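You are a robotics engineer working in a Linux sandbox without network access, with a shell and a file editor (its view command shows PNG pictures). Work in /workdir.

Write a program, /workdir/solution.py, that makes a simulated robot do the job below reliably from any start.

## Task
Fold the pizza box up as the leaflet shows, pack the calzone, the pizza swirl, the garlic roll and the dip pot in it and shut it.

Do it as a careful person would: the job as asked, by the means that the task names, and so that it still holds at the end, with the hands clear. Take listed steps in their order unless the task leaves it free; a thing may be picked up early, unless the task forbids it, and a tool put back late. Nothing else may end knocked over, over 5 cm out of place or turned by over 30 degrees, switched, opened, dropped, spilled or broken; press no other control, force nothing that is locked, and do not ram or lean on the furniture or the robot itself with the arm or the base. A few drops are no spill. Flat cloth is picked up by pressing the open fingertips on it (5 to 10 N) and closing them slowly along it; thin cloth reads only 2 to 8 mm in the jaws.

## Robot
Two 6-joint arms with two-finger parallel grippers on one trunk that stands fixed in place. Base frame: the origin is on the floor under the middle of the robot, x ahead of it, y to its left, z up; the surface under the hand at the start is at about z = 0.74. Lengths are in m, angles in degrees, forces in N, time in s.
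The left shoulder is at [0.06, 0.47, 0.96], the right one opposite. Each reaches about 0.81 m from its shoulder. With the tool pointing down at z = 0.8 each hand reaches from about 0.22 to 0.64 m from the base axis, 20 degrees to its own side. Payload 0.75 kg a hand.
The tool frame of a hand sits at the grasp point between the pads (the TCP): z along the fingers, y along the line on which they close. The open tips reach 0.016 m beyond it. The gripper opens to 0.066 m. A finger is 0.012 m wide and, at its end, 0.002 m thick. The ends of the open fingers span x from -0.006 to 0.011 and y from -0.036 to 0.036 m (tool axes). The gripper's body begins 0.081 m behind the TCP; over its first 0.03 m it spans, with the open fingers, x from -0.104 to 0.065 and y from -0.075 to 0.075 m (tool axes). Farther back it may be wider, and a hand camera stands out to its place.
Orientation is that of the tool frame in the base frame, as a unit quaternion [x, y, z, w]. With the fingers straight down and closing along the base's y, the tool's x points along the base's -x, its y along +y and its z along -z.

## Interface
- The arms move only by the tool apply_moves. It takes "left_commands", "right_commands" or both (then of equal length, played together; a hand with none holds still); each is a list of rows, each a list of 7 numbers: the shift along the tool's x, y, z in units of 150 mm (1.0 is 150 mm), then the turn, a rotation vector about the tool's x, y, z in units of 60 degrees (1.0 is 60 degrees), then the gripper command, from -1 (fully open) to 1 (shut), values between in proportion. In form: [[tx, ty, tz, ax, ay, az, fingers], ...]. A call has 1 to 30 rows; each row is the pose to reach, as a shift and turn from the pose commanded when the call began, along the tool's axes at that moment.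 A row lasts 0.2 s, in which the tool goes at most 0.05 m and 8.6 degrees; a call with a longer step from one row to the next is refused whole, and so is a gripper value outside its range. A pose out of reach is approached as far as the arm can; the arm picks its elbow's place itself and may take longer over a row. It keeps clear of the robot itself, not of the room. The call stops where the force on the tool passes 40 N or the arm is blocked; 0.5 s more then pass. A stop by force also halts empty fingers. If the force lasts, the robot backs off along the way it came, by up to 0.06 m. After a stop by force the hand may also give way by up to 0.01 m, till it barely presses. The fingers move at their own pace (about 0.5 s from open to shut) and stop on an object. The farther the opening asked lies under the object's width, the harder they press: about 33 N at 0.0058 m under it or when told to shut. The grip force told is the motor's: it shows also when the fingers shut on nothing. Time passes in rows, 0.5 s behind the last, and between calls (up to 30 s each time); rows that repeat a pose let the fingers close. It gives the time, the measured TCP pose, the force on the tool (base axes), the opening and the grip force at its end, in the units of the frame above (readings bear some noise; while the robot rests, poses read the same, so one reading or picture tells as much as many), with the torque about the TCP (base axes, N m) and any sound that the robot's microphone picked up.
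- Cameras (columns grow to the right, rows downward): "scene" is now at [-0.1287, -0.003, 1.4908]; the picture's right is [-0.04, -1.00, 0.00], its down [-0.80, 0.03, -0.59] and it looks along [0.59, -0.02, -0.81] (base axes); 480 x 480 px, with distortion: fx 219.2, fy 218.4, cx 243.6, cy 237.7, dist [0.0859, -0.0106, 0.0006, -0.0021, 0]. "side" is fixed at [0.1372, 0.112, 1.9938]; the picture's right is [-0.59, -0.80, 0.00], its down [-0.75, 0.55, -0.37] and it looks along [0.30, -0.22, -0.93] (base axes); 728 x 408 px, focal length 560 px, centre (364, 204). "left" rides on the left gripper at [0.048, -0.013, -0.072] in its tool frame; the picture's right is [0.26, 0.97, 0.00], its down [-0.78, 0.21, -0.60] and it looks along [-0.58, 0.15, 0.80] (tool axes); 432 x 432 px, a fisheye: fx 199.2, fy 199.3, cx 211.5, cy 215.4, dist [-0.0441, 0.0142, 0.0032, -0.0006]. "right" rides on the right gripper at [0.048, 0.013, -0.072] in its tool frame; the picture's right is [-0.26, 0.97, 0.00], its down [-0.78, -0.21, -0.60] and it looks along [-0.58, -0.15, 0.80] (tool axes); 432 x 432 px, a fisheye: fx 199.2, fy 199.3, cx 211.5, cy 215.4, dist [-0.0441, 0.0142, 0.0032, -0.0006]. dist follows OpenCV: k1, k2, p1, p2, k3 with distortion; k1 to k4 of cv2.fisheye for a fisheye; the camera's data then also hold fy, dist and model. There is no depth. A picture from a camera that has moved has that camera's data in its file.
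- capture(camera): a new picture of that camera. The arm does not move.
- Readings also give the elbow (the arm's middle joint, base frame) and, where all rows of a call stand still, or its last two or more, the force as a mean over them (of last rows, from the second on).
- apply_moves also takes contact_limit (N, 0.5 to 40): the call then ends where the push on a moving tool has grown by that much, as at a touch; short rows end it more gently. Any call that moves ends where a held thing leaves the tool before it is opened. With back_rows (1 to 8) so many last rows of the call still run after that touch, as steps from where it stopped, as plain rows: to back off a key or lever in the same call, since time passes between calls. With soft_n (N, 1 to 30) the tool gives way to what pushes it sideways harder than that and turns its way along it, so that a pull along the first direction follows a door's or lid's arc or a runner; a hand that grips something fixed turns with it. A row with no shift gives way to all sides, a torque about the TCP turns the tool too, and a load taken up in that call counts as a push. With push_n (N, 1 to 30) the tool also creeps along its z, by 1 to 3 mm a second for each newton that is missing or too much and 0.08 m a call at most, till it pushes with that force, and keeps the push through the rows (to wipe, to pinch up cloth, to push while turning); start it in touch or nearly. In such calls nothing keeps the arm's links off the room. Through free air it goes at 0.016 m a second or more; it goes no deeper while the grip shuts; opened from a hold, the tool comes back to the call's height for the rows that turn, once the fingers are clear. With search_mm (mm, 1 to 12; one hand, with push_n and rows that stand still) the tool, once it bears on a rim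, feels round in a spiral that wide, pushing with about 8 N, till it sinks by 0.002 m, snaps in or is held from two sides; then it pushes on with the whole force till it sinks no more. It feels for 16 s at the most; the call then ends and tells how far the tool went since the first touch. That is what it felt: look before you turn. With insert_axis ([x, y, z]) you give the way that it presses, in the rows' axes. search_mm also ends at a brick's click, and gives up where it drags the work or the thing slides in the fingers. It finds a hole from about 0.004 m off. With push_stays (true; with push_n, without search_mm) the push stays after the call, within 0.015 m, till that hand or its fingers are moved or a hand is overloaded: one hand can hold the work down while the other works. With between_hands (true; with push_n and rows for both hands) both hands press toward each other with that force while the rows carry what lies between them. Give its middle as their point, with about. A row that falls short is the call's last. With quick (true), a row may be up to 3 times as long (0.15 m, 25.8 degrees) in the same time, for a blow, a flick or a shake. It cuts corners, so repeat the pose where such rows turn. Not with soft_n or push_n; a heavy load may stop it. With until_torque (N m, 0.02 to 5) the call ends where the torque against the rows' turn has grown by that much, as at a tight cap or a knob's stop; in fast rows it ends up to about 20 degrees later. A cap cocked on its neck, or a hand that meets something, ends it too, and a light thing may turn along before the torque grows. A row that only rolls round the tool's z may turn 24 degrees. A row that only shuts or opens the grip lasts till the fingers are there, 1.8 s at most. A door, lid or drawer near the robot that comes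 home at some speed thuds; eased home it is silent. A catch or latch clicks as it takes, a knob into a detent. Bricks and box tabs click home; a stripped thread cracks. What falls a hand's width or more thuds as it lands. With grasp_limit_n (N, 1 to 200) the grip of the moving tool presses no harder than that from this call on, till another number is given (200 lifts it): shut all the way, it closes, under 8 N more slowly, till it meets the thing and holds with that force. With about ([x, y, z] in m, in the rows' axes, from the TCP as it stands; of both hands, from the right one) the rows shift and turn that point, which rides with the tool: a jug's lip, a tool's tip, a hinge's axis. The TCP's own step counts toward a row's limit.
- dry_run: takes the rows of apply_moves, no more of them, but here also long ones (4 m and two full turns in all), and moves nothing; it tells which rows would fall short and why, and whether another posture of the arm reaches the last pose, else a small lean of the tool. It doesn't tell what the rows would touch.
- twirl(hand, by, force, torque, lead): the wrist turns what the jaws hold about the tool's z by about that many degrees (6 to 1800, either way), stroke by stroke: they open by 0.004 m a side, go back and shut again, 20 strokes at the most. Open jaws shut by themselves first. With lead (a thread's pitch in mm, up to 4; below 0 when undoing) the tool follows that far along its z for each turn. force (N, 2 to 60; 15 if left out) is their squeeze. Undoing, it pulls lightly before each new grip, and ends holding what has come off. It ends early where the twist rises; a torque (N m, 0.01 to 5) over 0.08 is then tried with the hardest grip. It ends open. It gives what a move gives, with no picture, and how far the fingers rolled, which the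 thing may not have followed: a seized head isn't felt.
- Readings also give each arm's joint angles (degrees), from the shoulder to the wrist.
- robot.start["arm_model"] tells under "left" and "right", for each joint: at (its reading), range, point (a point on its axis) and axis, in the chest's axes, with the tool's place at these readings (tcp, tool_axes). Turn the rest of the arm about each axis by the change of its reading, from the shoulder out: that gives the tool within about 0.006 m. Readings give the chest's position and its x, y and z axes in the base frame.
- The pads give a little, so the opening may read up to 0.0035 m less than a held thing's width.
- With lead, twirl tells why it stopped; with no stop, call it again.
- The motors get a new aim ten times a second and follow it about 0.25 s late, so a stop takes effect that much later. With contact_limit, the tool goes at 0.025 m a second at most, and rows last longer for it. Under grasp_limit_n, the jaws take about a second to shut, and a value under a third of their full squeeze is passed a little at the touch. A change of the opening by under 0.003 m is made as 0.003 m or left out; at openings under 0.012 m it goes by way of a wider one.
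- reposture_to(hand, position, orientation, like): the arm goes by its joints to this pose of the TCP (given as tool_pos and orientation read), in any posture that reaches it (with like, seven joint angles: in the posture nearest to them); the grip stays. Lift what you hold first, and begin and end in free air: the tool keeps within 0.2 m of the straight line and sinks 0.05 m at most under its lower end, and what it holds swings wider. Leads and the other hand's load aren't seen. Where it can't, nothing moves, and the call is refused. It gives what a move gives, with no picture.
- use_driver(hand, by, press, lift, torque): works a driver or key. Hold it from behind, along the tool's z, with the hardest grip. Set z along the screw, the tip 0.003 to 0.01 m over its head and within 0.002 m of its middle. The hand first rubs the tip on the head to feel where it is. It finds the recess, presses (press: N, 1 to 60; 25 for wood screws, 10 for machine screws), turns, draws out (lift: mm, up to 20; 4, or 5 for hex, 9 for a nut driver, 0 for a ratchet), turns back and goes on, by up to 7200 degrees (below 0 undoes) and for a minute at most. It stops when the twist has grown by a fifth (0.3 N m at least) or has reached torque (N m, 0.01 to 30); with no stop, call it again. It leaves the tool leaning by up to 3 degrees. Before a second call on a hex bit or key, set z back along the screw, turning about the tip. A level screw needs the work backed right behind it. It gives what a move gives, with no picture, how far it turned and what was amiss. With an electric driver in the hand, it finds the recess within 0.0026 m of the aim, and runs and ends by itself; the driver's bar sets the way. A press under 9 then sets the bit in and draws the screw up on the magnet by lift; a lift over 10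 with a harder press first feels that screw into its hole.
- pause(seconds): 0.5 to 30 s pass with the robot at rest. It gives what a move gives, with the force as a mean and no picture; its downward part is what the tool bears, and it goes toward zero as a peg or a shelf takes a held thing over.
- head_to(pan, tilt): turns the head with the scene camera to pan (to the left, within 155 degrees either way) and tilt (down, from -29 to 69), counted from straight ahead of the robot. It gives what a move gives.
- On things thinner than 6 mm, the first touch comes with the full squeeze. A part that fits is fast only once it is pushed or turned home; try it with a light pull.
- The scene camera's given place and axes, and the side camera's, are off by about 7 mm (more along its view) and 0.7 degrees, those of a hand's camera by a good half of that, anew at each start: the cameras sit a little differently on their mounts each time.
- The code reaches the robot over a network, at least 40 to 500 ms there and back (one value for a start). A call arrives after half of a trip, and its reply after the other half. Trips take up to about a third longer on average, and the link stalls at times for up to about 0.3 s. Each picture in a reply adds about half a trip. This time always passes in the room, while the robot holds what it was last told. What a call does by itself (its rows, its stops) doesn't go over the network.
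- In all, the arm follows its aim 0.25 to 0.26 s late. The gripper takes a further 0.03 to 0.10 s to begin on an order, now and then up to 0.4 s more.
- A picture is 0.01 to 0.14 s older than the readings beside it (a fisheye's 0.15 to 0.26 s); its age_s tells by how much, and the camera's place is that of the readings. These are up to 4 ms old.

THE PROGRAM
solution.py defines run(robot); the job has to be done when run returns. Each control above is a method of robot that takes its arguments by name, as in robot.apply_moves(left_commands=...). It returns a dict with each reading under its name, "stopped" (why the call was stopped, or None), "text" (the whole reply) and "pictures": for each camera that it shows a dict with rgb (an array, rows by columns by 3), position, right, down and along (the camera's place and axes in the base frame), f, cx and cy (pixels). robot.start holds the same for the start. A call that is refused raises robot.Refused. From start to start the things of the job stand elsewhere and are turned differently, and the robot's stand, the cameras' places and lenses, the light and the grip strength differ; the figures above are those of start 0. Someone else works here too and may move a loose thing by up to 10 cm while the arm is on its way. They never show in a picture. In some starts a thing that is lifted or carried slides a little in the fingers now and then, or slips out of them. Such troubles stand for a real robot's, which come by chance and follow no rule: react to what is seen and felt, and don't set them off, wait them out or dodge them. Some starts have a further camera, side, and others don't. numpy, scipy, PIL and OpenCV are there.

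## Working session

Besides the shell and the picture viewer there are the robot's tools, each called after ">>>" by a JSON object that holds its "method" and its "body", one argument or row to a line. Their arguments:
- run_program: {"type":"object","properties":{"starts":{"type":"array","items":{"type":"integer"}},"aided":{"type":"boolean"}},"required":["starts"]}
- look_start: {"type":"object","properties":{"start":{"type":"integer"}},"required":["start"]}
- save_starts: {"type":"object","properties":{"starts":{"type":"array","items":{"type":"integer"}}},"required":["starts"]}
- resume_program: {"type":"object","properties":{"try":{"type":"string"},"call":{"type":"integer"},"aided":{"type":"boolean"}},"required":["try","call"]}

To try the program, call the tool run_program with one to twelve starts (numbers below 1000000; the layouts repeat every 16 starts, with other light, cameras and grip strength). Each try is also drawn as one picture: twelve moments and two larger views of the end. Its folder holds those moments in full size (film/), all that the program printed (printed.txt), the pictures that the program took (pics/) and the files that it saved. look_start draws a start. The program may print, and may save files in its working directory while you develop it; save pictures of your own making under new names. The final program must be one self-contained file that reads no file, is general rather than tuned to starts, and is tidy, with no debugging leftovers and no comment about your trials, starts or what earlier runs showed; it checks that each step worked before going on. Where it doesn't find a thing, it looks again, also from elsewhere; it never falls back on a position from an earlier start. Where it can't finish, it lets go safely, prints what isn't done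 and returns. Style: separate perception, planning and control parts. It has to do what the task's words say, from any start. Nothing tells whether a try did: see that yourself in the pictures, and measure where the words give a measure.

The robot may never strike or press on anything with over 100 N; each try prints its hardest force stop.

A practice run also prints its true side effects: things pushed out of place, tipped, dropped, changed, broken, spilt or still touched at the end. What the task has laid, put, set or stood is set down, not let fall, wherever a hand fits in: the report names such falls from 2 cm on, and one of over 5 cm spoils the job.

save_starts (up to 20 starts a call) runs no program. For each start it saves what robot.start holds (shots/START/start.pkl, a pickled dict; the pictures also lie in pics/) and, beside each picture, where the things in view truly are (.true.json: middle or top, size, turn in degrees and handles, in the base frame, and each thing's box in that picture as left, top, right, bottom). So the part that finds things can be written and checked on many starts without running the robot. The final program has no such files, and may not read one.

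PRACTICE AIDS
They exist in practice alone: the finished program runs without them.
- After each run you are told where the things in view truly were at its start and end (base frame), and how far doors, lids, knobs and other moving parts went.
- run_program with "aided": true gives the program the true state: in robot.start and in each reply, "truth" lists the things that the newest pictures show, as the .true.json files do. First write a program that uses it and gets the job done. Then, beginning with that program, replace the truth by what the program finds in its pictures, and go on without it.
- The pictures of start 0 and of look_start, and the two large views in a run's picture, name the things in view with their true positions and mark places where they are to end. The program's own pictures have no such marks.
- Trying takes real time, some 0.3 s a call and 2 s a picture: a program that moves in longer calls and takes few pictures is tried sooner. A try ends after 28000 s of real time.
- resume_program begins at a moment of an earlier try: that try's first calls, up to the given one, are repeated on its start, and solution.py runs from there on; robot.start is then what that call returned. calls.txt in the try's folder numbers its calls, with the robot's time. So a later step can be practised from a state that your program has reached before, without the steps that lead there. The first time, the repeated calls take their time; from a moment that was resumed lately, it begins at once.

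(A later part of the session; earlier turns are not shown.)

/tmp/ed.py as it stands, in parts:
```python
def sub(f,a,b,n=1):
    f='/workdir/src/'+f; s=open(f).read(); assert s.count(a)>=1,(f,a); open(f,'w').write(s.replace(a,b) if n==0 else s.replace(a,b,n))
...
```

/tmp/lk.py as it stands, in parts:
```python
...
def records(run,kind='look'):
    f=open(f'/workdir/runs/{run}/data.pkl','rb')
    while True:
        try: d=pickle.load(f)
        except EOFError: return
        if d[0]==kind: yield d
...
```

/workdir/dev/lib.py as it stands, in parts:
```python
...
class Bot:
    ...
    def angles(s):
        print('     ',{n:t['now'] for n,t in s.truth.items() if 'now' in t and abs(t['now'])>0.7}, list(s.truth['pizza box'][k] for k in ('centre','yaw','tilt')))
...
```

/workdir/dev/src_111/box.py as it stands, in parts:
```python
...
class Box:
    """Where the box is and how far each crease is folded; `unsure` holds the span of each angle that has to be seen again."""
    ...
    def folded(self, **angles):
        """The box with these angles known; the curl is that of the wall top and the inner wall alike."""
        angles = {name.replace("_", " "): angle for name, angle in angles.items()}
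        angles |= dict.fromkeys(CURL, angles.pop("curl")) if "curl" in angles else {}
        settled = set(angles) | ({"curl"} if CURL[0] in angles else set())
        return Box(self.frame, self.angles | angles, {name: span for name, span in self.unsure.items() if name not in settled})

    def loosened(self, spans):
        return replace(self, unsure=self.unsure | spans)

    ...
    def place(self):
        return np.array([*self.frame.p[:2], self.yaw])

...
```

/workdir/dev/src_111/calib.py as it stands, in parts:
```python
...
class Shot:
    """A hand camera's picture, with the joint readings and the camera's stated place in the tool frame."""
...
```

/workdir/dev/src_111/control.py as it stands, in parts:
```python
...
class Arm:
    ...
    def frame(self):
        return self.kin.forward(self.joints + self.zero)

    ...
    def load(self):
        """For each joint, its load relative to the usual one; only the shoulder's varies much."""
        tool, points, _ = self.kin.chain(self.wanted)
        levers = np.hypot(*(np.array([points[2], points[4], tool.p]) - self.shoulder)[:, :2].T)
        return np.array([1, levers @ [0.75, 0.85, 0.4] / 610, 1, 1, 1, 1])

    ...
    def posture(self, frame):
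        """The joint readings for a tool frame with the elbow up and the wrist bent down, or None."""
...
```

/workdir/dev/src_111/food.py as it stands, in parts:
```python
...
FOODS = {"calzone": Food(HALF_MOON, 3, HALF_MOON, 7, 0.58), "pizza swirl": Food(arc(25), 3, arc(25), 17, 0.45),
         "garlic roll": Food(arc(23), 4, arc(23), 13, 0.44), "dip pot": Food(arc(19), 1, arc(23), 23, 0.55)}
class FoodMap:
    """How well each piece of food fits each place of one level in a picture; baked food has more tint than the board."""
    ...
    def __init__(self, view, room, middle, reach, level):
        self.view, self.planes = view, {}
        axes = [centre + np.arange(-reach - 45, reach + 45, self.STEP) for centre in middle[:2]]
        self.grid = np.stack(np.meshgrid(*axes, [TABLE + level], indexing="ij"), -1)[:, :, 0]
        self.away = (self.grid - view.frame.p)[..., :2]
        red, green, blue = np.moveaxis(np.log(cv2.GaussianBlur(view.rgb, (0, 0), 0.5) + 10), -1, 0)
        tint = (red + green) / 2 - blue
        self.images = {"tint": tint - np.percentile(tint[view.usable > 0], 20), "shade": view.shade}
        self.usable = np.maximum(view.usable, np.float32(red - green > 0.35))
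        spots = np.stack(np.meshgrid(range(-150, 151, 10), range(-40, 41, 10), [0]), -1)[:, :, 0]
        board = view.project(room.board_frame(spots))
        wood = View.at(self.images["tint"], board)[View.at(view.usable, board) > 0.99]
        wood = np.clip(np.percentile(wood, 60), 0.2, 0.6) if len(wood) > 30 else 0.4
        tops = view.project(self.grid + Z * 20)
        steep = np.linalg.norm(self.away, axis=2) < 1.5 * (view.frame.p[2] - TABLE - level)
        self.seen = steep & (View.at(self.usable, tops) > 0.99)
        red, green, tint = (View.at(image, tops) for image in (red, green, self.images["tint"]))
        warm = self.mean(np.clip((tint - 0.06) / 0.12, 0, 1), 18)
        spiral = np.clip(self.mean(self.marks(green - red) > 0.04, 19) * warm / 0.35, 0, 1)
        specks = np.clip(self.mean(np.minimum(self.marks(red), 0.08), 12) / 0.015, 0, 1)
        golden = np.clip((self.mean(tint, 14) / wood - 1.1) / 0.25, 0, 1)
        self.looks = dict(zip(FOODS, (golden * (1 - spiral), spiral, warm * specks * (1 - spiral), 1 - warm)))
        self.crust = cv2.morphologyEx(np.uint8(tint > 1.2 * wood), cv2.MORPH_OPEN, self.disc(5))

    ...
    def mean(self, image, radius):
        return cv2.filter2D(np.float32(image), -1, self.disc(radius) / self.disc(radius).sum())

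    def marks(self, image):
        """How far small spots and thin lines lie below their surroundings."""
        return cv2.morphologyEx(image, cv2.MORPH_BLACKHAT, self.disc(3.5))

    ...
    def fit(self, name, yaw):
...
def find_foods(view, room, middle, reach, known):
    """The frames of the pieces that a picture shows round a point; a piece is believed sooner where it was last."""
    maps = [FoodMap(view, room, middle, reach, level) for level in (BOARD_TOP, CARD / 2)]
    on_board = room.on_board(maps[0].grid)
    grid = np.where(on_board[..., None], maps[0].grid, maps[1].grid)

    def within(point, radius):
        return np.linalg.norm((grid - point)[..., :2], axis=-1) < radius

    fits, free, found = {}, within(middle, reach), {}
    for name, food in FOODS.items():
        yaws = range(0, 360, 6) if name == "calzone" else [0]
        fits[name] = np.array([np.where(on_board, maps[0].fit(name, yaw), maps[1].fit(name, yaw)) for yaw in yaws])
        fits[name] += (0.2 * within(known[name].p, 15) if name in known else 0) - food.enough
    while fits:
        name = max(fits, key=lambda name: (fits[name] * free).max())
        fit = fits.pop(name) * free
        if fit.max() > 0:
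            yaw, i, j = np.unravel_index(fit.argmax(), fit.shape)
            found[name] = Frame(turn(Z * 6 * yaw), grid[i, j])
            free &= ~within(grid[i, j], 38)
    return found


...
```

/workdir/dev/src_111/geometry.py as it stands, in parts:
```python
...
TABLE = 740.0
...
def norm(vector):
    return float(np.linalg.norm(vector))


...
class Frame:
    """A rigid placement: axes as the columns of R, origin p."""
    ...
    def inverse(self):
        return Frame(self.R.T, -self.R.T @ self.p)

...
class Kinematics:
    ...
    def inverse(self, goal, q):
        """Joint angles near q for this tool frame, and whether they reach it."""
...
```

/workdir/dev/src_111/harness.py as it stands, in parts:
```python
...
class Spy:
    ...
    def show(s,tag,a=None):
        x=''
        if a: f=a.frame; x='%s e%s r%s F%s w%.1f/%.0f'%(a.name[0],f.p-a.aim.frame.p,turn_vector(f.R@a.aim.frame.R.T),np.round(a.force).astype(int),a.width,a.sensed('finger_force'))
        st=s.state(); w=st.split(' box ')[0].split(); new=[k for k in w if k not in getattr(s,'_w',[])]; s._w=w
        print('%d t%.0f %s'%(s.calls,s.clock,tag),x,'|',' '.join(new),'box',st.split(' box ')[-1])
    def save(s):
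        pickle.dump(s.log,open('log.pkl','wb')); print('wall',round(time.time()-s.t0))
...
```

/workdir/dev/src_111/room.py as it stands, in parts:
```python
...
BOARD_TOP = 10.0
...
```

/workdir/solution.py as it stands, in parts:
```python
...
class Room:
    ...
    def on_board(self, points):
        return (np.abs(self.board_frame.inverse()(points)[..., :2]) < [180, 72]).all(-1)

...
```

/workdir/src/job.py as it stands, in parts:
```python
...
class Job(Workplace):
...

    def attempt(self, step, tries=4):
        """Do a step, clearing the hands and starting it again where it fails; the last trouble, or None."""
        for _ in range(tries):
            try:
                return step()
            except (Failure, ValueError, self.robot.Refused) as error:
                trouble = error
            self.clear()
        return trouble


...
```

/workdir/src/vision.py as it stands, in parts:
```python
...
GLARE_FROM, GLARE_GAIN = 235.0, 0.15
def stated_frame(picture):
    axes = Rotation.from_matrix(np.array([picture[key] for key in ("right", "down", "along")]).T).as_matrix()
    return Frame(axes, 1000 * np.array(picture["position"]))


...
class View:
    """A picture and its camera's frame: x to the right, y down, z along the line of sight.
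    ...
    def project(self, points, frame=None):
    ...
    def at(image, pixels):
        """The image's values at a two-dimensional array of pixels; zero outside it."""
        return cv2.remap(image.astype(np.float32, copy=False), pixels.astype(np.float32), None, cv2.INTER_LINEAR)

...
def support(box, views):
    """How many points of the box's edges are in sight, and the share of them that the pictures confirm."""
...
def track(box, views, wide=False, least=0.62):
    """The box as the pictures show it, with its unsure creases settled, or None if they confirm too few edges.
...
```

```bash
cd /workdir; cat > /tmp/t19.py <<'E'
exec(open('/tmp/lk.py').read())
import glob,os,vision,json
for run in ('111_start203','112_start203'):
    F=sorted(glob.glob(f'/workdir/runs/{run}/pics/*_right.png'))[:22]
    print(run,[(os.path.basename(f)[:3],round(float((np.asarray(Image.open(f).convert('RGB'))[...,1:].min(2)>=250).mean()),2)) for f in F])
def pic(run,n):
    j=json.load(open(f'/workdir/runs/{run}/pics/{n}.json')); j['rgb']=np.asarray(Image.open(f'/workdir/runs/{run}/pics/{n}.png').convert('RGB')); return j
job=pickle.load(open('/workdir/runs/112_start203/ck_1.pkl','rb')) if 0 else None
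for d in list(records('112_start203'))[:8]: print(d[1],show(d[4]),[ (stated_frame(v[0]).p.round(),(v[1].p-stated_frame(v[0]).p).round()) for v in d[2]])
E
python /tmp/t19.py; head -14 runs/112_start203/detail.txt | cut -c1-150; cat src/harness.py | head -45
```

```text
111_start203 [('000', 0.21), ('052', 0.24), ('055', 0.1), ('059', 0.1), ('063', 0.25), ('066', 0.15), ('070', 0.13), ('074', 0.18), ('078', 0.11), ('081', 0.22), ('085', 0.15), ('092', 0.21), ('105', 0.16), ('113', 0.17), ('121', 0.13), ('155', 0.34), ('158', 0.15), ('166', 0.21), ('170', 0.12), ('173', 0.14), ('198', 0.2), ('202', 0.16)]
112_start203 [('000', 0.21), ('052', 0.24), ('055', 0.1), ('059', 0.1), ('063', 0.25), ('066', 0.15), ('070', 0.13), ('074', 0.18), ('077', 0.09), ('081', 0.22), ('085', 0.15), ('091', 0.22), ('104', 0.12), ('139', 0.29), ('142', 0.16), ('146', 0.12), ('173', 0.19), ('176', 0.11), ('180', 0.24), ('192', 0.17), ('219', 0.22), ('223', 0.21)]
75 [ 296.  -194.    19.8] BW -0 LID 0 FL 0 [(array([ 301., -248.,  939.]), array([ 2.,  5., -6.]))]
86 [ 325.  -203.    17.8] BW -0 LID 0 FL 0 [(array([ 427., -217.,  948.]), array([ 3.,  5., -7.]))]
119 [ 322.  -205.    18.7] BW -0 LID 0 FL 0 [(array([ 434., -114., 1001.]), array([-2., -6., -4.])), (array([ 437., -214., 1004.]), array([ 3.,  5., -7.]))]
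122 [ 322.  -205.    18.7] BW -0 LID 0 FL 0 [(array([ 419., -199.,  960.]), array([ 3.,  3., -8.]))]
149 [ 310. -205.   16.] BW -0 LID 0 FL 0 [(array([ 428., -116., 1002.]), array([-2., -6., -4.])), (array([ 434., -216., 1009.]), array([ 3.,  5., -7.]))]
152 [ 310.  -205.    16.5] BW -0 LID 0 FL 0 [(array([ 311., -258.,  935.]), array([ 2.,  5., -6.]))]
163 [ 344.  -299.    16.5] BW 0 LID 0 FL 0 [(array([ 436., -291.,  962.]), array([ 3.,  2., -9.]))]
191 [ 336.  -299.    15.9] BW 0 LID 0 FL 0 [(array([ 456., -214., 1003.]), array([-2., -6., -4.])), (array([ 457., -314., 1008.]), array([ 3.,  5., -7.]))]
71 t118  box 296 -194 741 yaw 20 tilt 0
71 t118 done survey the table
72 t118 station Prise [ 295.4 -193.2   19.9] -> [ 320.  -200.    19.9]
75 t129 look 1 at [ 296.  -194.    19.8] moved [ 0.6 -0.8 -0. ] err [-0.3  2.1 -0.1] 
86 t144 look 1 at [ 325.  -203.    17.8] moved [-1.  -0.8 -0.5] err [0.3 1.9 0.4] 
113 t177 lever from 86 fS 0>42>15 d -3 -2 1
119 t191 look 2 at [ 322.  -205.    18.7] moved [-3.3 -3.9  0.5] err [-0.2  2.   0. ] fS 15(+2) 
122 t193 look 1 at [ 322.  -205.    18.7] moved [ 0.2 -2.  -0. ] err [-0.2  2.1  0. ] 
143 t224 lever from 122 fS 15>55>28 d -12 0 -2
149 t237 look 2 at [ 310. -205.   16.] moved [-11.8  -2.1  -2.7] err [-0.2  1.9  0.6] fS 28(+5) 
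149 t237 station Lever [ 309.8 -203.1   16.6] -> [ 346.  -306.    16.6]
152 t242 look 1 at [ 310.  -205.    16.5] moved [ 0.2 -1.9 -0.1] err [-0.3  1.9  0.1] 
163 t259 look 1 at [ 344.  -299.    16.5] moved [-1.9  8.1 -0.2] err [-0.4  1.7  0.1] 
184 t290 lever from 163 fS 28>69>38 d -8 0 -1
import pickle, time, os, sys
from geometry import *
np.set_printoptions(precision=1,suppress=True,linewidth=200)
CAL={9:dict(right=([-0.54,-0.44,0.73,1.77,-0.61,-4.25],[-8.59,-4.99,6.49,-0.28,-0.01,-0.03]),left=([-0.53,-0.06,0.13,0.78,0.65,1.22],[5.79,0.39,-4.85,-0.53,-0.04,-0.1])),
     3:dict(right=([0.63,0.14,0.25,-1.82,-0.63,4.88],[4.2,0.44,-6.61,0.12,-0.7,0.15]),left=([1.49,0.87,-0.95,-3.57,-0.87,-0.87],[3.47,1.76,-4.98,-0.38,0.15,0.3]))}
SHORT={'right side':'nS','left side':'fS','right front ear':'nFE','left front ear':'fFE','right back ear':'nBE','left back ear':'fBE','front wall':'FW','wall top':'WT','inner wall':'IW','back wall':'BW','lid':'LID','right lid wing':'nW','left lid wing':'fW','lid flap':'FL'}
class Spy:
    def __init__(s,robot,calls=0):
        s.r=robot; s.start=robot.start; s.Refused=robot.Refused; s.calls=calls; s.truth={}; s.log=[]; s.t0=time.time(); s.clock=0; s.note('start',{},robot.start)
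    def note(s,name,kw,r):
        for t in r.get('truth') or []: s.truth[t['name'].replace('pizza box ','')]=t
        s.clock=r.get('clock',s.clock); s.log.append((s.calls,name,kw,r))
        L=['STOP '+r['stopped'][:110]] if r.get('stopped') else []
        L+=['TEXT '+l[:110] for l in r.get('text','').split('\n') if any(k in l for k in('sound','heard','short','clear of'))]
        for l in L: print(s.calls,l,file=open('detail.txt','a'))
    def __getattr__(s,name):
        if name.startswith('_'): raise AttributeError(name)
        def f(**kw):
            r=getattr(s.r,name)(**kw); s.calls+=1; s.note(name,kw,r); return r
        return f
    def state(s):
        t=s.truth.get('pizza box')
        if not t: return ''
        return ' '.join('%s=%.0f'%(SHORT.get(n,n),t['now']) for n,t in s.truth.items() if 'now' in t and abs(t['now'])>0.9)+' box %d %d %d yaw %d tilt %d'%(*[round(1000*v) for v in t['centre']],(t['yaw']+360)%360-180,t['tilt'])
    def show(s,tag,a=None):
        x=''
        if a: f=a.frame; x='%s e%s r%s F%s w%.1f/%.0f'%(a.name[0],f.p-a.aim.frame.p,turn_vector(f.R@a.aim.frame.R.T),np.round(a.force).astype(int),a.width,a.sensed('finger_force'))
        st=s.state(); w=st.split(' box ')[0].split(); new=[k for k in w if k not in getattr(s,'_w',[])]; s._w=w
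        print('%d t%.0f %s'%(s.calls,s.clock,tag),x,'|',' '.join(new),'box',st.split(' box ')[-1])
    def save(s):
        pickle.dump(s.log,open('log.pkl','wb')); print('wall',round(time.time()-s.t0))
class P(pickle.Pickler):
    def persistent_id(s,o): return 'robot' if isinstance(o,Spy) else None
class U(pickle.Unpickler):
    def persistent_load(s,i): return s.spy
def checkpoint(spy,job,name):
    P(open(f'ck_{name}.pkl','wb')).dump((spy.calls,spy.truth,job))
def restore(spy,path):
    u=U(open(path,'rb')); u.spy=spy; spy.calls,truth,job=u.load(); spy.truth={**truth,**spy.truth}; return job
```

```bash
cd /workdir; cat > /tmp/t20.py <<'E'
exec(open('/tmp/lk.py').read())
import glob,os,vision,json
u=U(open('/workdir/runs/112_start203/ck_1.pkl','rb')); u.spy=None; _,_,(job,k)=u.load(); arm=job.right
def pic(n):
    p=f'/workdir/runs/111_start203/pics/{n}_right'; j=json.load(open(p+'.json')); j['rgb']=np.asarray(Image.open(p+'.png').convert('RGB'))
    tool=stated_frame(j)@arm.seat.inverse(); q=arm.posture(tool)+arm.zero
    return j,Shot(j,arm.kin,q,arm.seat).frame(arm.zero,arm.mount)
B=Box(Frame()).at([322,-205,18]); E=Box(Frame()).at([354,-215,14])
cases=[(['105'],B),(['113'],B),(['121'],B),(['155','158'],B.loosened({'far side':(0,54)})),(['166','170'],B.loosened({'far side':(0,54)})),(['198','202'],E.loosened({'far side':(0,70)})),(['205'],E.folded(far_side=29))]
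for names,box in cases:
    s=''
    for gain,tell in ((0,0),(0,1),(0.15,0),(0.15,1),(0.3,1)):
        vision.GLARE_GAIN=gain; V=[View(*pic(n)) for n in names]
        for v in V: v.telling=v.telling if tell else v.usable
        f=track(box,V,False,0); s+=' | %s %.0f %d %.2f'%(f.place.round(),f.angles['far side'],*support(f,V))
    print(names,s)
E
python /tmp/t20.py
```

```text
['105']  | [ 365. -215.   17.] 0 158 0.55 | [ 365. -215.   17.] 0 148 0.59 | [ 365. -216.   17.] 0 157 0.89 | [ 365. -216.   17.] 0 146 0.95 | [ 365. -216.   17.] 0 146 0.96
['113']  | [ 364. -216.   17.] 0 158 0.46 | [ 364. -216.   17.] 0 145 0.50 | [ 365. -215.   17.] 0 160 0.87 | [ 365. -215.   17.] 0 145 0.96 | [ 365. -215.   17.] 0 145 0.98
['121']  | [ 365. -215.   17.] 0 161 0.89 | [ 365. -215.   17.] 0 161 0.89 | [ 365. -216.   17.] 0 161 0.95 | [ 365. -216.   17.] 0 161 0.95 | [ 365. -216.   17.] 0 161 0.98
['155', '158']  | [ 364. -217.   17.] 12 498 0.53 | [ 364. -217.   17.] 12 443 0.59 | [ 364. -217.   17.] 16 498 0.82 | [ 364. -217.   17.] 16 443 0.92 | [ 364. -217.   17.] 16 442 0.93
['166', '170']  | [ 364. -217.   17.] 16 487 0.91 | [ 364. -217.   17.] 16 478 0.92 | [ 364. -217.   17.] 17 487 0.95 | [ 364. -217.   17.] 17 478 0.97 | [ 364. -217.   17.] 17 478 0.98
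['198', '202']  | [ 355. -216.   14.] 32 487 0.79 | [ 355. -216.   14.] 32 461 0.83 | [ 355. -215.   14.] 32 491 0.90 | [ 355. -215.   14.] 32 464 0.95 | [ 355. -215.   14.] 33 464 0.96
['205']  | [ 354. -215.   14.] 29 177 0.56 | [ 354. -215.   14.] 29 163 0.61 | [ 354. -215.   14.] 29 178 0.82 | [ 354. -215.   14.] 29 164 0.89 | [ 354. -215.   14.] 29 164 0.90
```

```bash
cd /workdir; cat > /tmp/t21.py <<'E'
exec(open('/tmp/lk.py').read())
from multiprocessing import Pool
def expose(pic,level):
    if not level: return pic
    x=(np.asarray(pic['rgb'],np.float32)/255)**2.2; g=level/np.percentile(x[...,2],92); x=x*g
    y=np.where(x<0.7,x,0.7+0.3*np.tanh((x-0.7)/0.3))
    return {**pic,'rgb':np.uint8(np.clip(255*y**(1/2.2)+np.random.default_rng(0).normal(0,0.7,y.shape)+.5,0,255))}
LEV=(0,1.0,1.5,2.2)
def work(d):
    _,c,pic,frame,middle,reach,room,box,P,T=d; out=[]
    for lev in LEV:
        v=View(expose(pic,lev),frame); s=find_foods(v,room,middle,reach,{})
        out.append({n:norm((p.p-P[n].p)[:2]) if n in P else -1 for n,p in s.items()})
    return c,out
if __name__=='__main__':
    D=[d for run in sys.argv[1:] for d in records(run,'foods')]
    o=np.vstack([np.hstack([expose(d[2],l)['rgb'] for l in LEV[:1]+LEV[2:]]) for d in (D[1],D[-1])]); Image.fromarray(o).save('/tmp/o.png')
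    print([round(float((expose(D[1][2],l)['rgb'][...,1:].min(2)>=250).mean()),2) for l in LEV])
    with Pool(2) as Pl: R=Pl.map(work,D,1)
    for n in FOODS:
        print(n,[(sum(0<=o[k].get(n,99)<14 for c,o in R),sum(o[k].get(n,0)>=14 for c,o in R)) for k in range(len(LEV))])
E
time timeout 500 python /tmp/t21.py 112_start203 110_start177 110_start180 110_start185 109_start171
```

```text
[0.0, 0.04, 0.26, 0.35]
calzone [(30, 0), (41, 0), (37, 0), (24, 1)]
pizza swirl [(42, 0), (42, 0), (42, 0), (42, 0)]
garlic roll [(32, 0), (0, 2), (0, 3), (0, 0)]
dip pot [(14, 0), (18, 0), (13, 0), (13, 0)]
real	4m35.269s
user	8m53.355s
sys	0m2.746s
```

View /tmp/o.png

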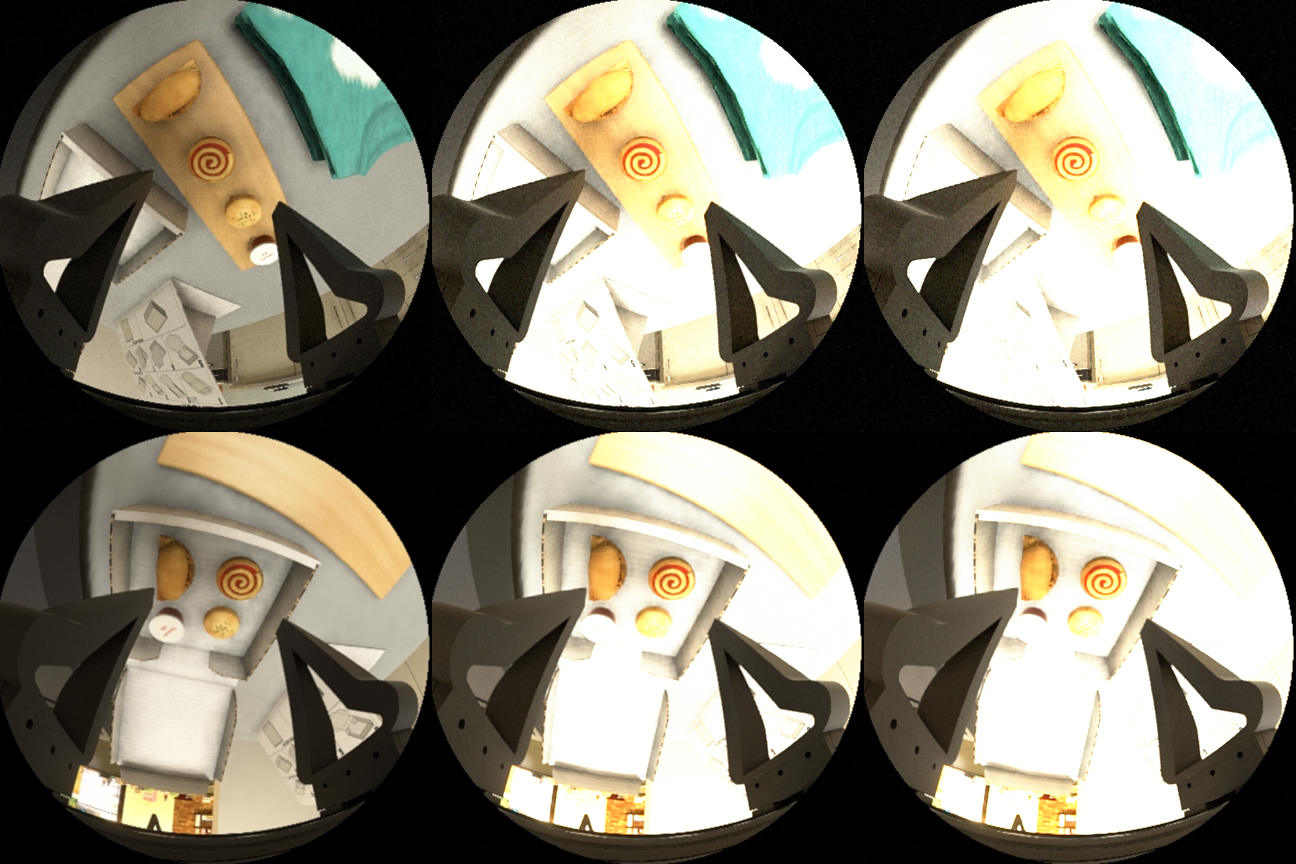

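```bash
cd /workdir; python - <<'E'
exec(open('/tmp/ed.py').read())
sub('food.py','''        specks = np.clip(self.mean(np.minimum(self.marks(red), 0.08), 12) / 0.015, 0, 1)
''','''        glare = self.mean(np.clip((np.exp(red) - 10 - GLARE_FROM) / 12, 0, 1), 12)
        specks = np.clip(self.mean(np.minimum(self.marks(red), 0.08), 12) / 0.015 + glare, 0, 1)
''')
sub('job.py','tries=4):','tries=6):')
E
cat > /tmp/t22.py <<'E'
exec(open('/tmp/t21.py').read().split('LEV=')[0])
import food
def work(a):
    d,lev=a; _,c,pic,frame,middle,reach,room,box,P,T=d
    if 'garlic roll' not in P: return None
    v=View(expose(pic,lev),frame); p=P['garlic roll'].p
    if norm((p-middle)[:2])>reach: return None
    M=FoodMap(v,room,p,12,BOARD_TOP if p[2]>TABLE+6 else 1.5); near=np.linalg.norm((M.grid-p)[...,:2],axis=2)<11
    if M.seen[near].mean()<.9: return None
    f=M.fit('garlic roll',0)*near; i=np.unravel_index(f.argmax(),f.shape)
    return f[i],M.looks['garlic roll'][i],v.rgb[tuple(v.project(p+Z*20).astype(int)[::-1])]
if __name__=='__main__':
  with Pool(2) as Pl:
    for run,levs in (('110_start179',(0,)),('110_start184',(0,)),('112_start203',(0,.8,1,1.5)),('110_start177',(0,.8,1,1.5))):
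        for lev in levs:
            R=[r for r in Pl.map(work,[(d,lev) for d in records(run,'foods')]) if r]
            print(run,lev,' '.join('%.2f/%.2f'%r[:2] for r in R),R[0][2],R[-1][2])
E
time python /tmp/t22.py
```

```text
110_start179 0 0.66/1.00 0.61/0.97 0.60/1.00 0.89/0.90 0.89/0.90 0.88/0.88 [232. 229. 143.] [227. 221. 131.]
110_start184 0 0.60/1.00 0.53/0.99 0.51/1.00 0.96/0.92 0.91/0.89 0.66/0.64 [254. 225. 141.] [223. 192. 102.]
112_start203 0 0.73/1.00 0.68/1.00 0.66/0.97 0.79/1.00 0.52/0.97 1.03/1.00 1.04/1.00 1.01/1.00 [226. 196. 115.] [159. 136.  63.]
112_start203 0.8 0.56/0.86 0.61/0.87 0.60/0.87 0.67/0.87 0.35/0.55 0.64/0.62 0.66/0.64 0.68/0.70 [254. 254. 169.] [243. 214.  99.]
112_start203 1 0.58/0.97 0.68/0.93 0.71/0.94 0.73/0.95 0.40/0.66 0.82/0.82 0.87/0.88 0.86/0.88 [254. 255. 187.] [252. 235. 109.]
112_start203 1.5 0.51/0.87 0.60/0.73 0.55/0.73 0.54/0.71 0.54/0.91 0.99/1.00 0.98/1.00 0.90/0.98 [254. 255. 224.] [255. 254. 131.]
110_start177 0 0.64/0.95 0.68/0.98 0.68/0.99 0.96/0.94 1.00/0.97 0.98/0.95 [183. 162.  90.] [165. 140.  76.]
110_start177 0.8 0.42/0.68 0.43/0.69 0.34/0.57 0.46/0.51 0.44/0.44 0.56/0.58 [255. 252. 148.] [254. 244. 137.]
110_start177 1 0.50/0.82 0.56/0.86 0.39/0.65 0.71/0.75 0.73/0.73 0.77/0.84 [255. 255. 164.] [254. 252. 151.]
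110_start177 1.5 0.52/0.87 0.61/0.85 0.48/0.83 0.89/0.97 0.91/0.97 0.93/0.96 [255. 255. 197.] [254. 254. 182.]
real	0m3.621s
user	0m4.698s
sys	0m0.699s
```

```bash
cd /workdir; python - <<'E'
exec(open('/tmp/ed.py').read())
sub('food.py','''        glare = self.mean(np.clip((np.exp(red) - 10 - GLARE_FROM) / 12, 0, 1), 12)
''','''        glare = self.mean(np.clip((np.exp(red) - GLARE_FROM) / 18, 0, 1), 12)
''')
E
python /tmp/t22.py | cut -c1-120 | tail -8; sed -i 's/^LEV=.*/LEV=(0,0.8,1.3)/' /tmp/t21.py; time timeout 500 python /tmp/t21.py 110_start184 110_start177 110_start179 110_start178
```

```text
112_start203 0 0.73/1.00 0.68/1.00 0.66/0.97 0.79/1.00 0.52/0.97 1.03/1.00 1.04/1.00 1.01/1.00 [226. 196. 115.] [159. 13
112_start203 0.8 0.56/0.86 0.61/0.87 0.60/0.87 0.67/0.87 0.35/0.55 0.64/0.62 0.66/0.64 0.68/0.70 [254. 254. 169.] [243. 
112_start203 1 0.58/0.97 0.68/0.93 0.71/0.94 0.73/0.95 0.40/0.66 0.82/0.82 0.87/0.88 0.86/0.88 [254. 255. 187.] [252. 23
112_start203 1.5 0.51/0.87 0.60/0.73 0.55/0.73 0.54/0.71 0.54/0.91 0.99/1.00 0.98/1.00 0.90/0.98 [254. 255. 224.] [255. 
110_start177 0 0.64/0.95 0.68/0.98 0.68/0.99 0.96/0.94 1.00/0.97 0.98/0.95 [183. 162.  90.] [165. 140.  76.]
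110_start177 0.8 0.42/0.68 0.43/0.69 0.34/0.57 0.46/0.51 0.44/0.44 0.56/0.58 [255. 252. 148.] [254. 244. 137.]
110_start177 1 0.50/0.82 0.56/0.86 0.39/0.65 0.71/0.75 0.73/0.73 0.77/0.84 [255. 255. 164.] [254. 252. 151.]
110_start177 1.5 0.52/0.87 0.61/0.85 0.48/0.83 0.89/0.97 0.91/0.97 0.93/0.96 [255. 255. 197.] [254. 254. 182.]
[0.0, 0.02, 0.2]
calzone [(30, 0), (35, 0), (35, 0)]
pizza swirl [(38, 0), (38, 0), (38, 0)]
garlic roll [(28, 1), (13, 5), (22, 4)]
dip pot [(12, 0), (14, 0), (13, 0)]
real	3m37.109s
user	7m0.346s
sys	0m2.621s
```

```bash
cd /workdir; python - <<'E'
exec(open('/tmp/ed.py').read())
sub('food.py','''        spiral = np.clip(self.mean(self.marks(green - red) > 0.04, 19) * warm / 0.35, 0, 1)
        glare = self.mean(np.clip((np.exp(red) - GLARE_FROM) / 18, 0, 1), 12)
''','''        glare = self.mean(np.clip((np.exp(red) - 10 - GLARE_FROM) / 12, 0, 1), 12)
        spiral = np.clip(self.mean(self.marks(green - red) > 0.04 + 0.08 * glare, 19) * warm / 0.35, 0, 1)
''')
E
python /tmp/t22.py | cut -c1-120 | tail -8; sed -i 's/^LEV=.*/LEV=(0,0.9)/; s/o=np.vstack.*$/pass/' /tmp/t21.py; cat >> /tmp/t21.py <<'E'
    for d,(c,o) in zip(D,R):
        for k in range(len(LEV)):
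            for n,e in o[k].items():
                if e>=14:
                    s=find_foods(View(expose(d[2],LEV[k]),d[3]),d[6],d[4],d[5],{}); print(c,LEV[k],n,int(e),s[n].p.round(),list(s),{m[:3]:tuple(p.p[:2].astype(int).tolist()) for m,p in d[8].items()},d[7].place.round())
E
time timeout 500 python /tmp/t21.py 110_start184 110_start177 110_start179 110_start178
```

```text
112_start203 0 0.73/1.00 0.68/1.00 0.68/1.00 0.79/1.00 0.52/0.98 1.03/1.00 1.04/1.00 1.01/1.00 [226. 196. 115.] [159. 13
112_start203 0.8 0.65/1.00 0.70/1.00 0.68/1.00 0.76/1.00 0.57/0.89 1.02/0.99 1.02/0.99 0.97/0.98 [254. 254. 169.] [243. 
112_start203 1 0.59/1.00 0.71/0.96 0.72/0.96 0.74/0.97 0.57/0.93 1.00/1.00 0.99/1.00 0.98/1.00 [254. 255. 187.] [252. 23
112_start203 1.5 0.51/0.87 0.60/0.73 0.55/0.73 0.54/0.71 0.60/0.98 0.99/1.00 0.98/1.00 0.91/0.99 [254. 255. 224.] [255. 
110_start177 0 0.64/0.95 0.68/0.98 0.68/0.99 0.96/0.94 1.00/0.97 0.98/0.95 [183. 162.  90.] [165. 140.  76.]
110_start177 0.8 0.56/0.91 0.60/0.97 0.57/0.93 0.96/0.98 0.99/0.99 0.97/0.98 [255. 252. 148.] [254. 244. 137.]
110_start177 1 0.57/0.93 0.65/0.99 0.56/0.94 0.95/0.99 0.99/1.00 0.96/0.99 [255. 255. 164.] [254. 252. 151.]
110_start177 1.5 0.53/0.88 0.63/0.87 0.56/0.98 0.91/1.00 0.94/1.00 0.97/1.00 [255. 255. 197.] [254. 254. 182.]
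[0.0, 0.03]
calzone [(30, 0), (38, 0)]
pizza swirl [(38, 0), (38, 0)]
garlic roll [(28, 1), (27, 4)]
dip pot [(12, 0), (14, 0)]
930 0.9 garlic roll 99 [406. -14. 742.] ['pizza swirl', 'garlic roll'] {'cal': (296, -78), 'piz': (364, 83), 'gar': (444, 78), 'dip': (522, 73)} [333. -99.   7.]
911 0.9 garlic roll 326 [555. 173. 750.] ['dip pot', 'garlic roll'] {'cal': (304, -66), 'piz': (374, -40), 'gar': (388, -108), 'dip': (549, 134)} [347. -85.  10.]
923 0.9 garlic roll 183 [311. 163. 750.] ['pizza swirl', 'calzone', 'garlic roll'] {'cal': (332, 126), 'piz': (412, 131), 'gar': (492, 135), 'dip': (570, 139)} [340. -82.   3.]
790 0 garlic roll 187 [244. 167. 750.] ['pizza swirl', 'calzone', 'garlic roll'] {'cal': (265, 125), 'piz': (345, 121), 'gar': (425, 118), 'dip': (503, 114)} [348. -79.   8.]
790 0.9 garlic roll 187 [244. 167. 750.] ['pizza swirl', 'calzone', 'garlic roll'] {'cal': (265, 125), 'piz': (345, 121), 'gar': (425, 118), 'dip': (503, 114)} [348. -79.   8.]
real	2m33.556s
user	4m48.960s
sys	0m1.960s
```

```bash
cd /workdir; python - <<'E'
exec(open('/tmp/ed.py').read())
sub('food.py','''np.exp(red) - 10 - GLARE_FROM) / 12''','''np.exp(green) - GLARE_FROM) / 20''')
E
python /tmp/t22.py | cut -c1-120 | tail -10;  time timeout 500 python /tmp/t21.py 110_start184 110_start177 110_start179 110_start178
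```

```text
110_start179 0 0.66/1.00 0.63/0.99 0.60/1.00 0.99/1.00 0.99/1.00 1.00/1.00 [232. 229. 143.] [227. 221. 131.]
110_start184 0 0.60/1.00 0.54/0.99 0.51/1.00 1.00/0.95 0.95/0.93 0.82/0.80 [254. 225. 141.] [223. 192. 102.]
112_start203 0 0.73/1.00 0.68/1.00 0.66/0.97 0.79/1.00 0.52/0.97 1.03/1.00 1.04/1.00 1.01/1.00 [226. 196. 115.] [159. 13
112_start203 0.8 0.65/1.00 0.70/0.99 0.68/1.00 0.76/1.00 0.51/0.81 0.97/0.94 0.97/0.95 0.95/0.96 [254. 254. 169.] [243. 
112_start203 1 0.59/1.00 0.71/0.96 0.72/0.96 0.74/0.97 0.56/0.92 1.00/1.00 0.99/1.00 0.98/1.00 [254. 255. 187.] [252. 23
112_start203 1.5 0.51/0.87 0.60/0.73 0.55/0.73 0.54/0.71 0.60/1.00 0.99/1.00 0.98/1.00 0.91/0.99 [254. 255. 224.] [255. 
110_start177 0 0.64/0.95 0.68/0.98 0.68/0.99 0.96/0.94 1.00/0.97 0.98/0.95 [183. 162.  90.] [165. 140.  76.]
110_start177 0.8 0.56/0.90 0.60/0.97 0.52/0.85 0.89/0.91 0.90/0.91 0.91/0.91 [255. 252. 148.] [254. 244. 137.]
110_start177 1 0.57/0.93 0.65/0.99 0.54/0.91 0.95/0.99 0.98/0.99 0.95/0.98 [255. 255. 164.] [254. 252. 151.]
110_start177 1.5 0.53/0.88 0.63/0.87 0.56/0.98 0.91/1.00 0.94/1.00 0.97/1.00 [255. 255. 197.] [254. 254. 182.]
[0.0, 0.03]
calzone [(30, 0), (38, 0)]
pizza swirl [(38, 0), (38, 0)]
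garlic roll [(28, 1), (25, 3)]
dip pot [(12, 0), (14, 0)]
930 0.9 garlic roll 99 [406. -14. 742.] ['pizza swirl', 'garlic roll'] {'cal': (296, -78), 'piz': (364, 83), 'gar': (444, 78), 'dip': (522, 73)} [333. -99.   7.]
911 0.9 garlic roll 327 [556. 173. 750.] ['dip pot', 'garlic roll'] {'cal': (304, -66), 'piz': (374, -40), 'gar': (388, -108), 'dip': (549, 134)} [347. -85.  10.]
790 0 garlic roll 187 [244. 167. 750.] ['pizza swirl', 'calzone', 'garlic roll'] {'cal': (265, 125), 'piz': (345, 121), 'gar': (425, 118), 'dip': (503, 114)} [348. -79.   8.]
790 0.9 garlic roll 187 [244. 167. 750.] ['pizza swirl', 'calzone', 'garlic roll'] {'cal': (265, 125), 'piz': (345, 121), 'gar': (425, 118), 'dip': (503, 114)} [348. -79.   8.]
real	2m34.083s
user	4m50.715s
sys	0m2.141s
```

```bash
cd /workdir; grep -A6 "^790 " runs/110_start178/detail.txt | cut -c1-160; grep -h " foods " runs/109_*/detail.txt runs/110_*/detail.txt | grep -E " e(1[6-9]|[2-9][0-9]|[0-9]{3})" | cut -c1-170; sed -n 36,56p src/food.py
```

```text
790 t1528 foods piz [343. 122. 750.] e2 cal [262. 125. 750.] e4 gar [244. 167. 750.] e187
796 t1536 ready calzone True off 4
801 STOP stopped in row 4 (left hand): the held thing left the tool; the commanded pose is now the measured one
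808 t1556 look 1 at [351.  -81.    7.6] moved [ 3.4 -1.8 -0.3] err [-3.7  1.9  0.3] 
810 t1558 foods
813 t1563 foods piz [342. 124. 750.] e5 gar [420. 120. 750.] e5 cal [257. 132. 750.] e6
816 t1573 foods piz [344. 122. 750.] e1 cal [258. 129. 750.] e3
790 t1528 foods piz [343. 122. 750.] e2 cal [262. 125. 750.] e4 gar [244. 167. 750.] e187
        axes = [centre + np.arange(-reach - 45, reach + 45, self.STEP) for centre in middle[:2]]
        self.grid = np.stack(np.meshgrid(*axes, [TABLE + level], indexing="ij"), -1)[:, :, 0]
        self.away = (self.grid - view.frame.p)[..., :2]
        red, green, blue = np.moveaxis(np.log(cv2.GaussianBlur(view.rgb, (0, 0), 0.5) + 10), -1, 0)
        tint = (red + green) / 2 - blue
        self.images = {"tint": tint - np.percentile(tint[view.usable > 0], 20), "shade": view.shade}
        self.usable = np.maximum(view.usable, np.float32(red - green > 0.35))
        spots = np.stack(np.meshgrid(range(-150, 151, 10), range(-40, 41, 10), [0]), -1)[:, :, 0]
        board = view.project(room.board_frame(spots))
        wood = View.at(self.images["tint"], board)[View.at(view.usable, board) > 0.99]
        wood = np.clip(np.percentile(wood, 60), 0.2, 0.6) if len(wood) > 30 else 0.4
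        tops = view.project(self.grid + Z * 20)
        steep = np.linalg.norm(self.away, axis=2) < 1.5 * (view.frame.p[2] - TABLE - level)
        self.seen = steep & (View.at(self.usable, tops) > 0.99)
        red, green, tint = (View.at(image, tops) for image in (red, green, self.images["tint"]))
        warm = self.mean(np.clip((tint - 0.06) / 0.12, 0, 1), 18)
        glare = self.mean(np.clip((np.exp(green) - GLARE_FROM) / 20, 0, 1), 12)
        spiral = np.clip(self.mean(self.marks(green - red) > 0.04 + 0.08 * glare, 19) * warm / 0.35, 0, 1)
        specks = np.clip(self.mean(np.minimum(self.marks(red), 0.08), 12) / 0.015 + glare, 0, 1)
        golden = np.clip((self.mean(tint, 14) / wood - 1.1) / 0.25, 0, 1)
        self.looks = dict(zip(FOODS, (golden * (1 - spiral), spiral, warm * specks * (1 - spiral), 1 - warm)))
```

```bash
cd /workdir; python - <<'E'
exec(open('/tmp/ed.py').read())
sub('food.py','''    """The frames of the pieces that a picture shows round a point; a piece is believed sooner where it was last."""
''','''    """The frames of the pieces that a picture shows round a point.

    A piece is believed sooner where it was last, and later at the board's corners, which look much like one.
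    """
''')
sub('food.py','''    grid = np.where(on_board[..., None], maps[0].grid, maps[1].grid)
''','''    grid = np.where(on_board[..., None], maps[0].grid, maps[1].grid)
    corners = on_board & (np.abs(room.board_frame.inverse()(grid)[..., :2]) > [128, 25]).all(-1)
''')
sub('food.py',''' if name in known else 0) - food.enough
''',''' if name in known else 0) - 0.15 * corners - food.enough
''')
E
sed -i 's/^LEV=.*/LEV=(0,)/' /tmp/t21.py; timeout 200 python /tmp/t21.py 110_start178 110_start179; python dev/build.py; cp solution.py dev/solution_113.py; rm -rf dev/src_113; cp -r src dev/src_113; awk 'length>128' solution.py; python -c "import solution"
```

```text
[0.0]
calzone [(21, 0)]
pizza swirl [(22, 0)]
garlic roll [(16, 0)]
dip pot [(7, 0)]
/workdir/solution.py 2560 lines
```

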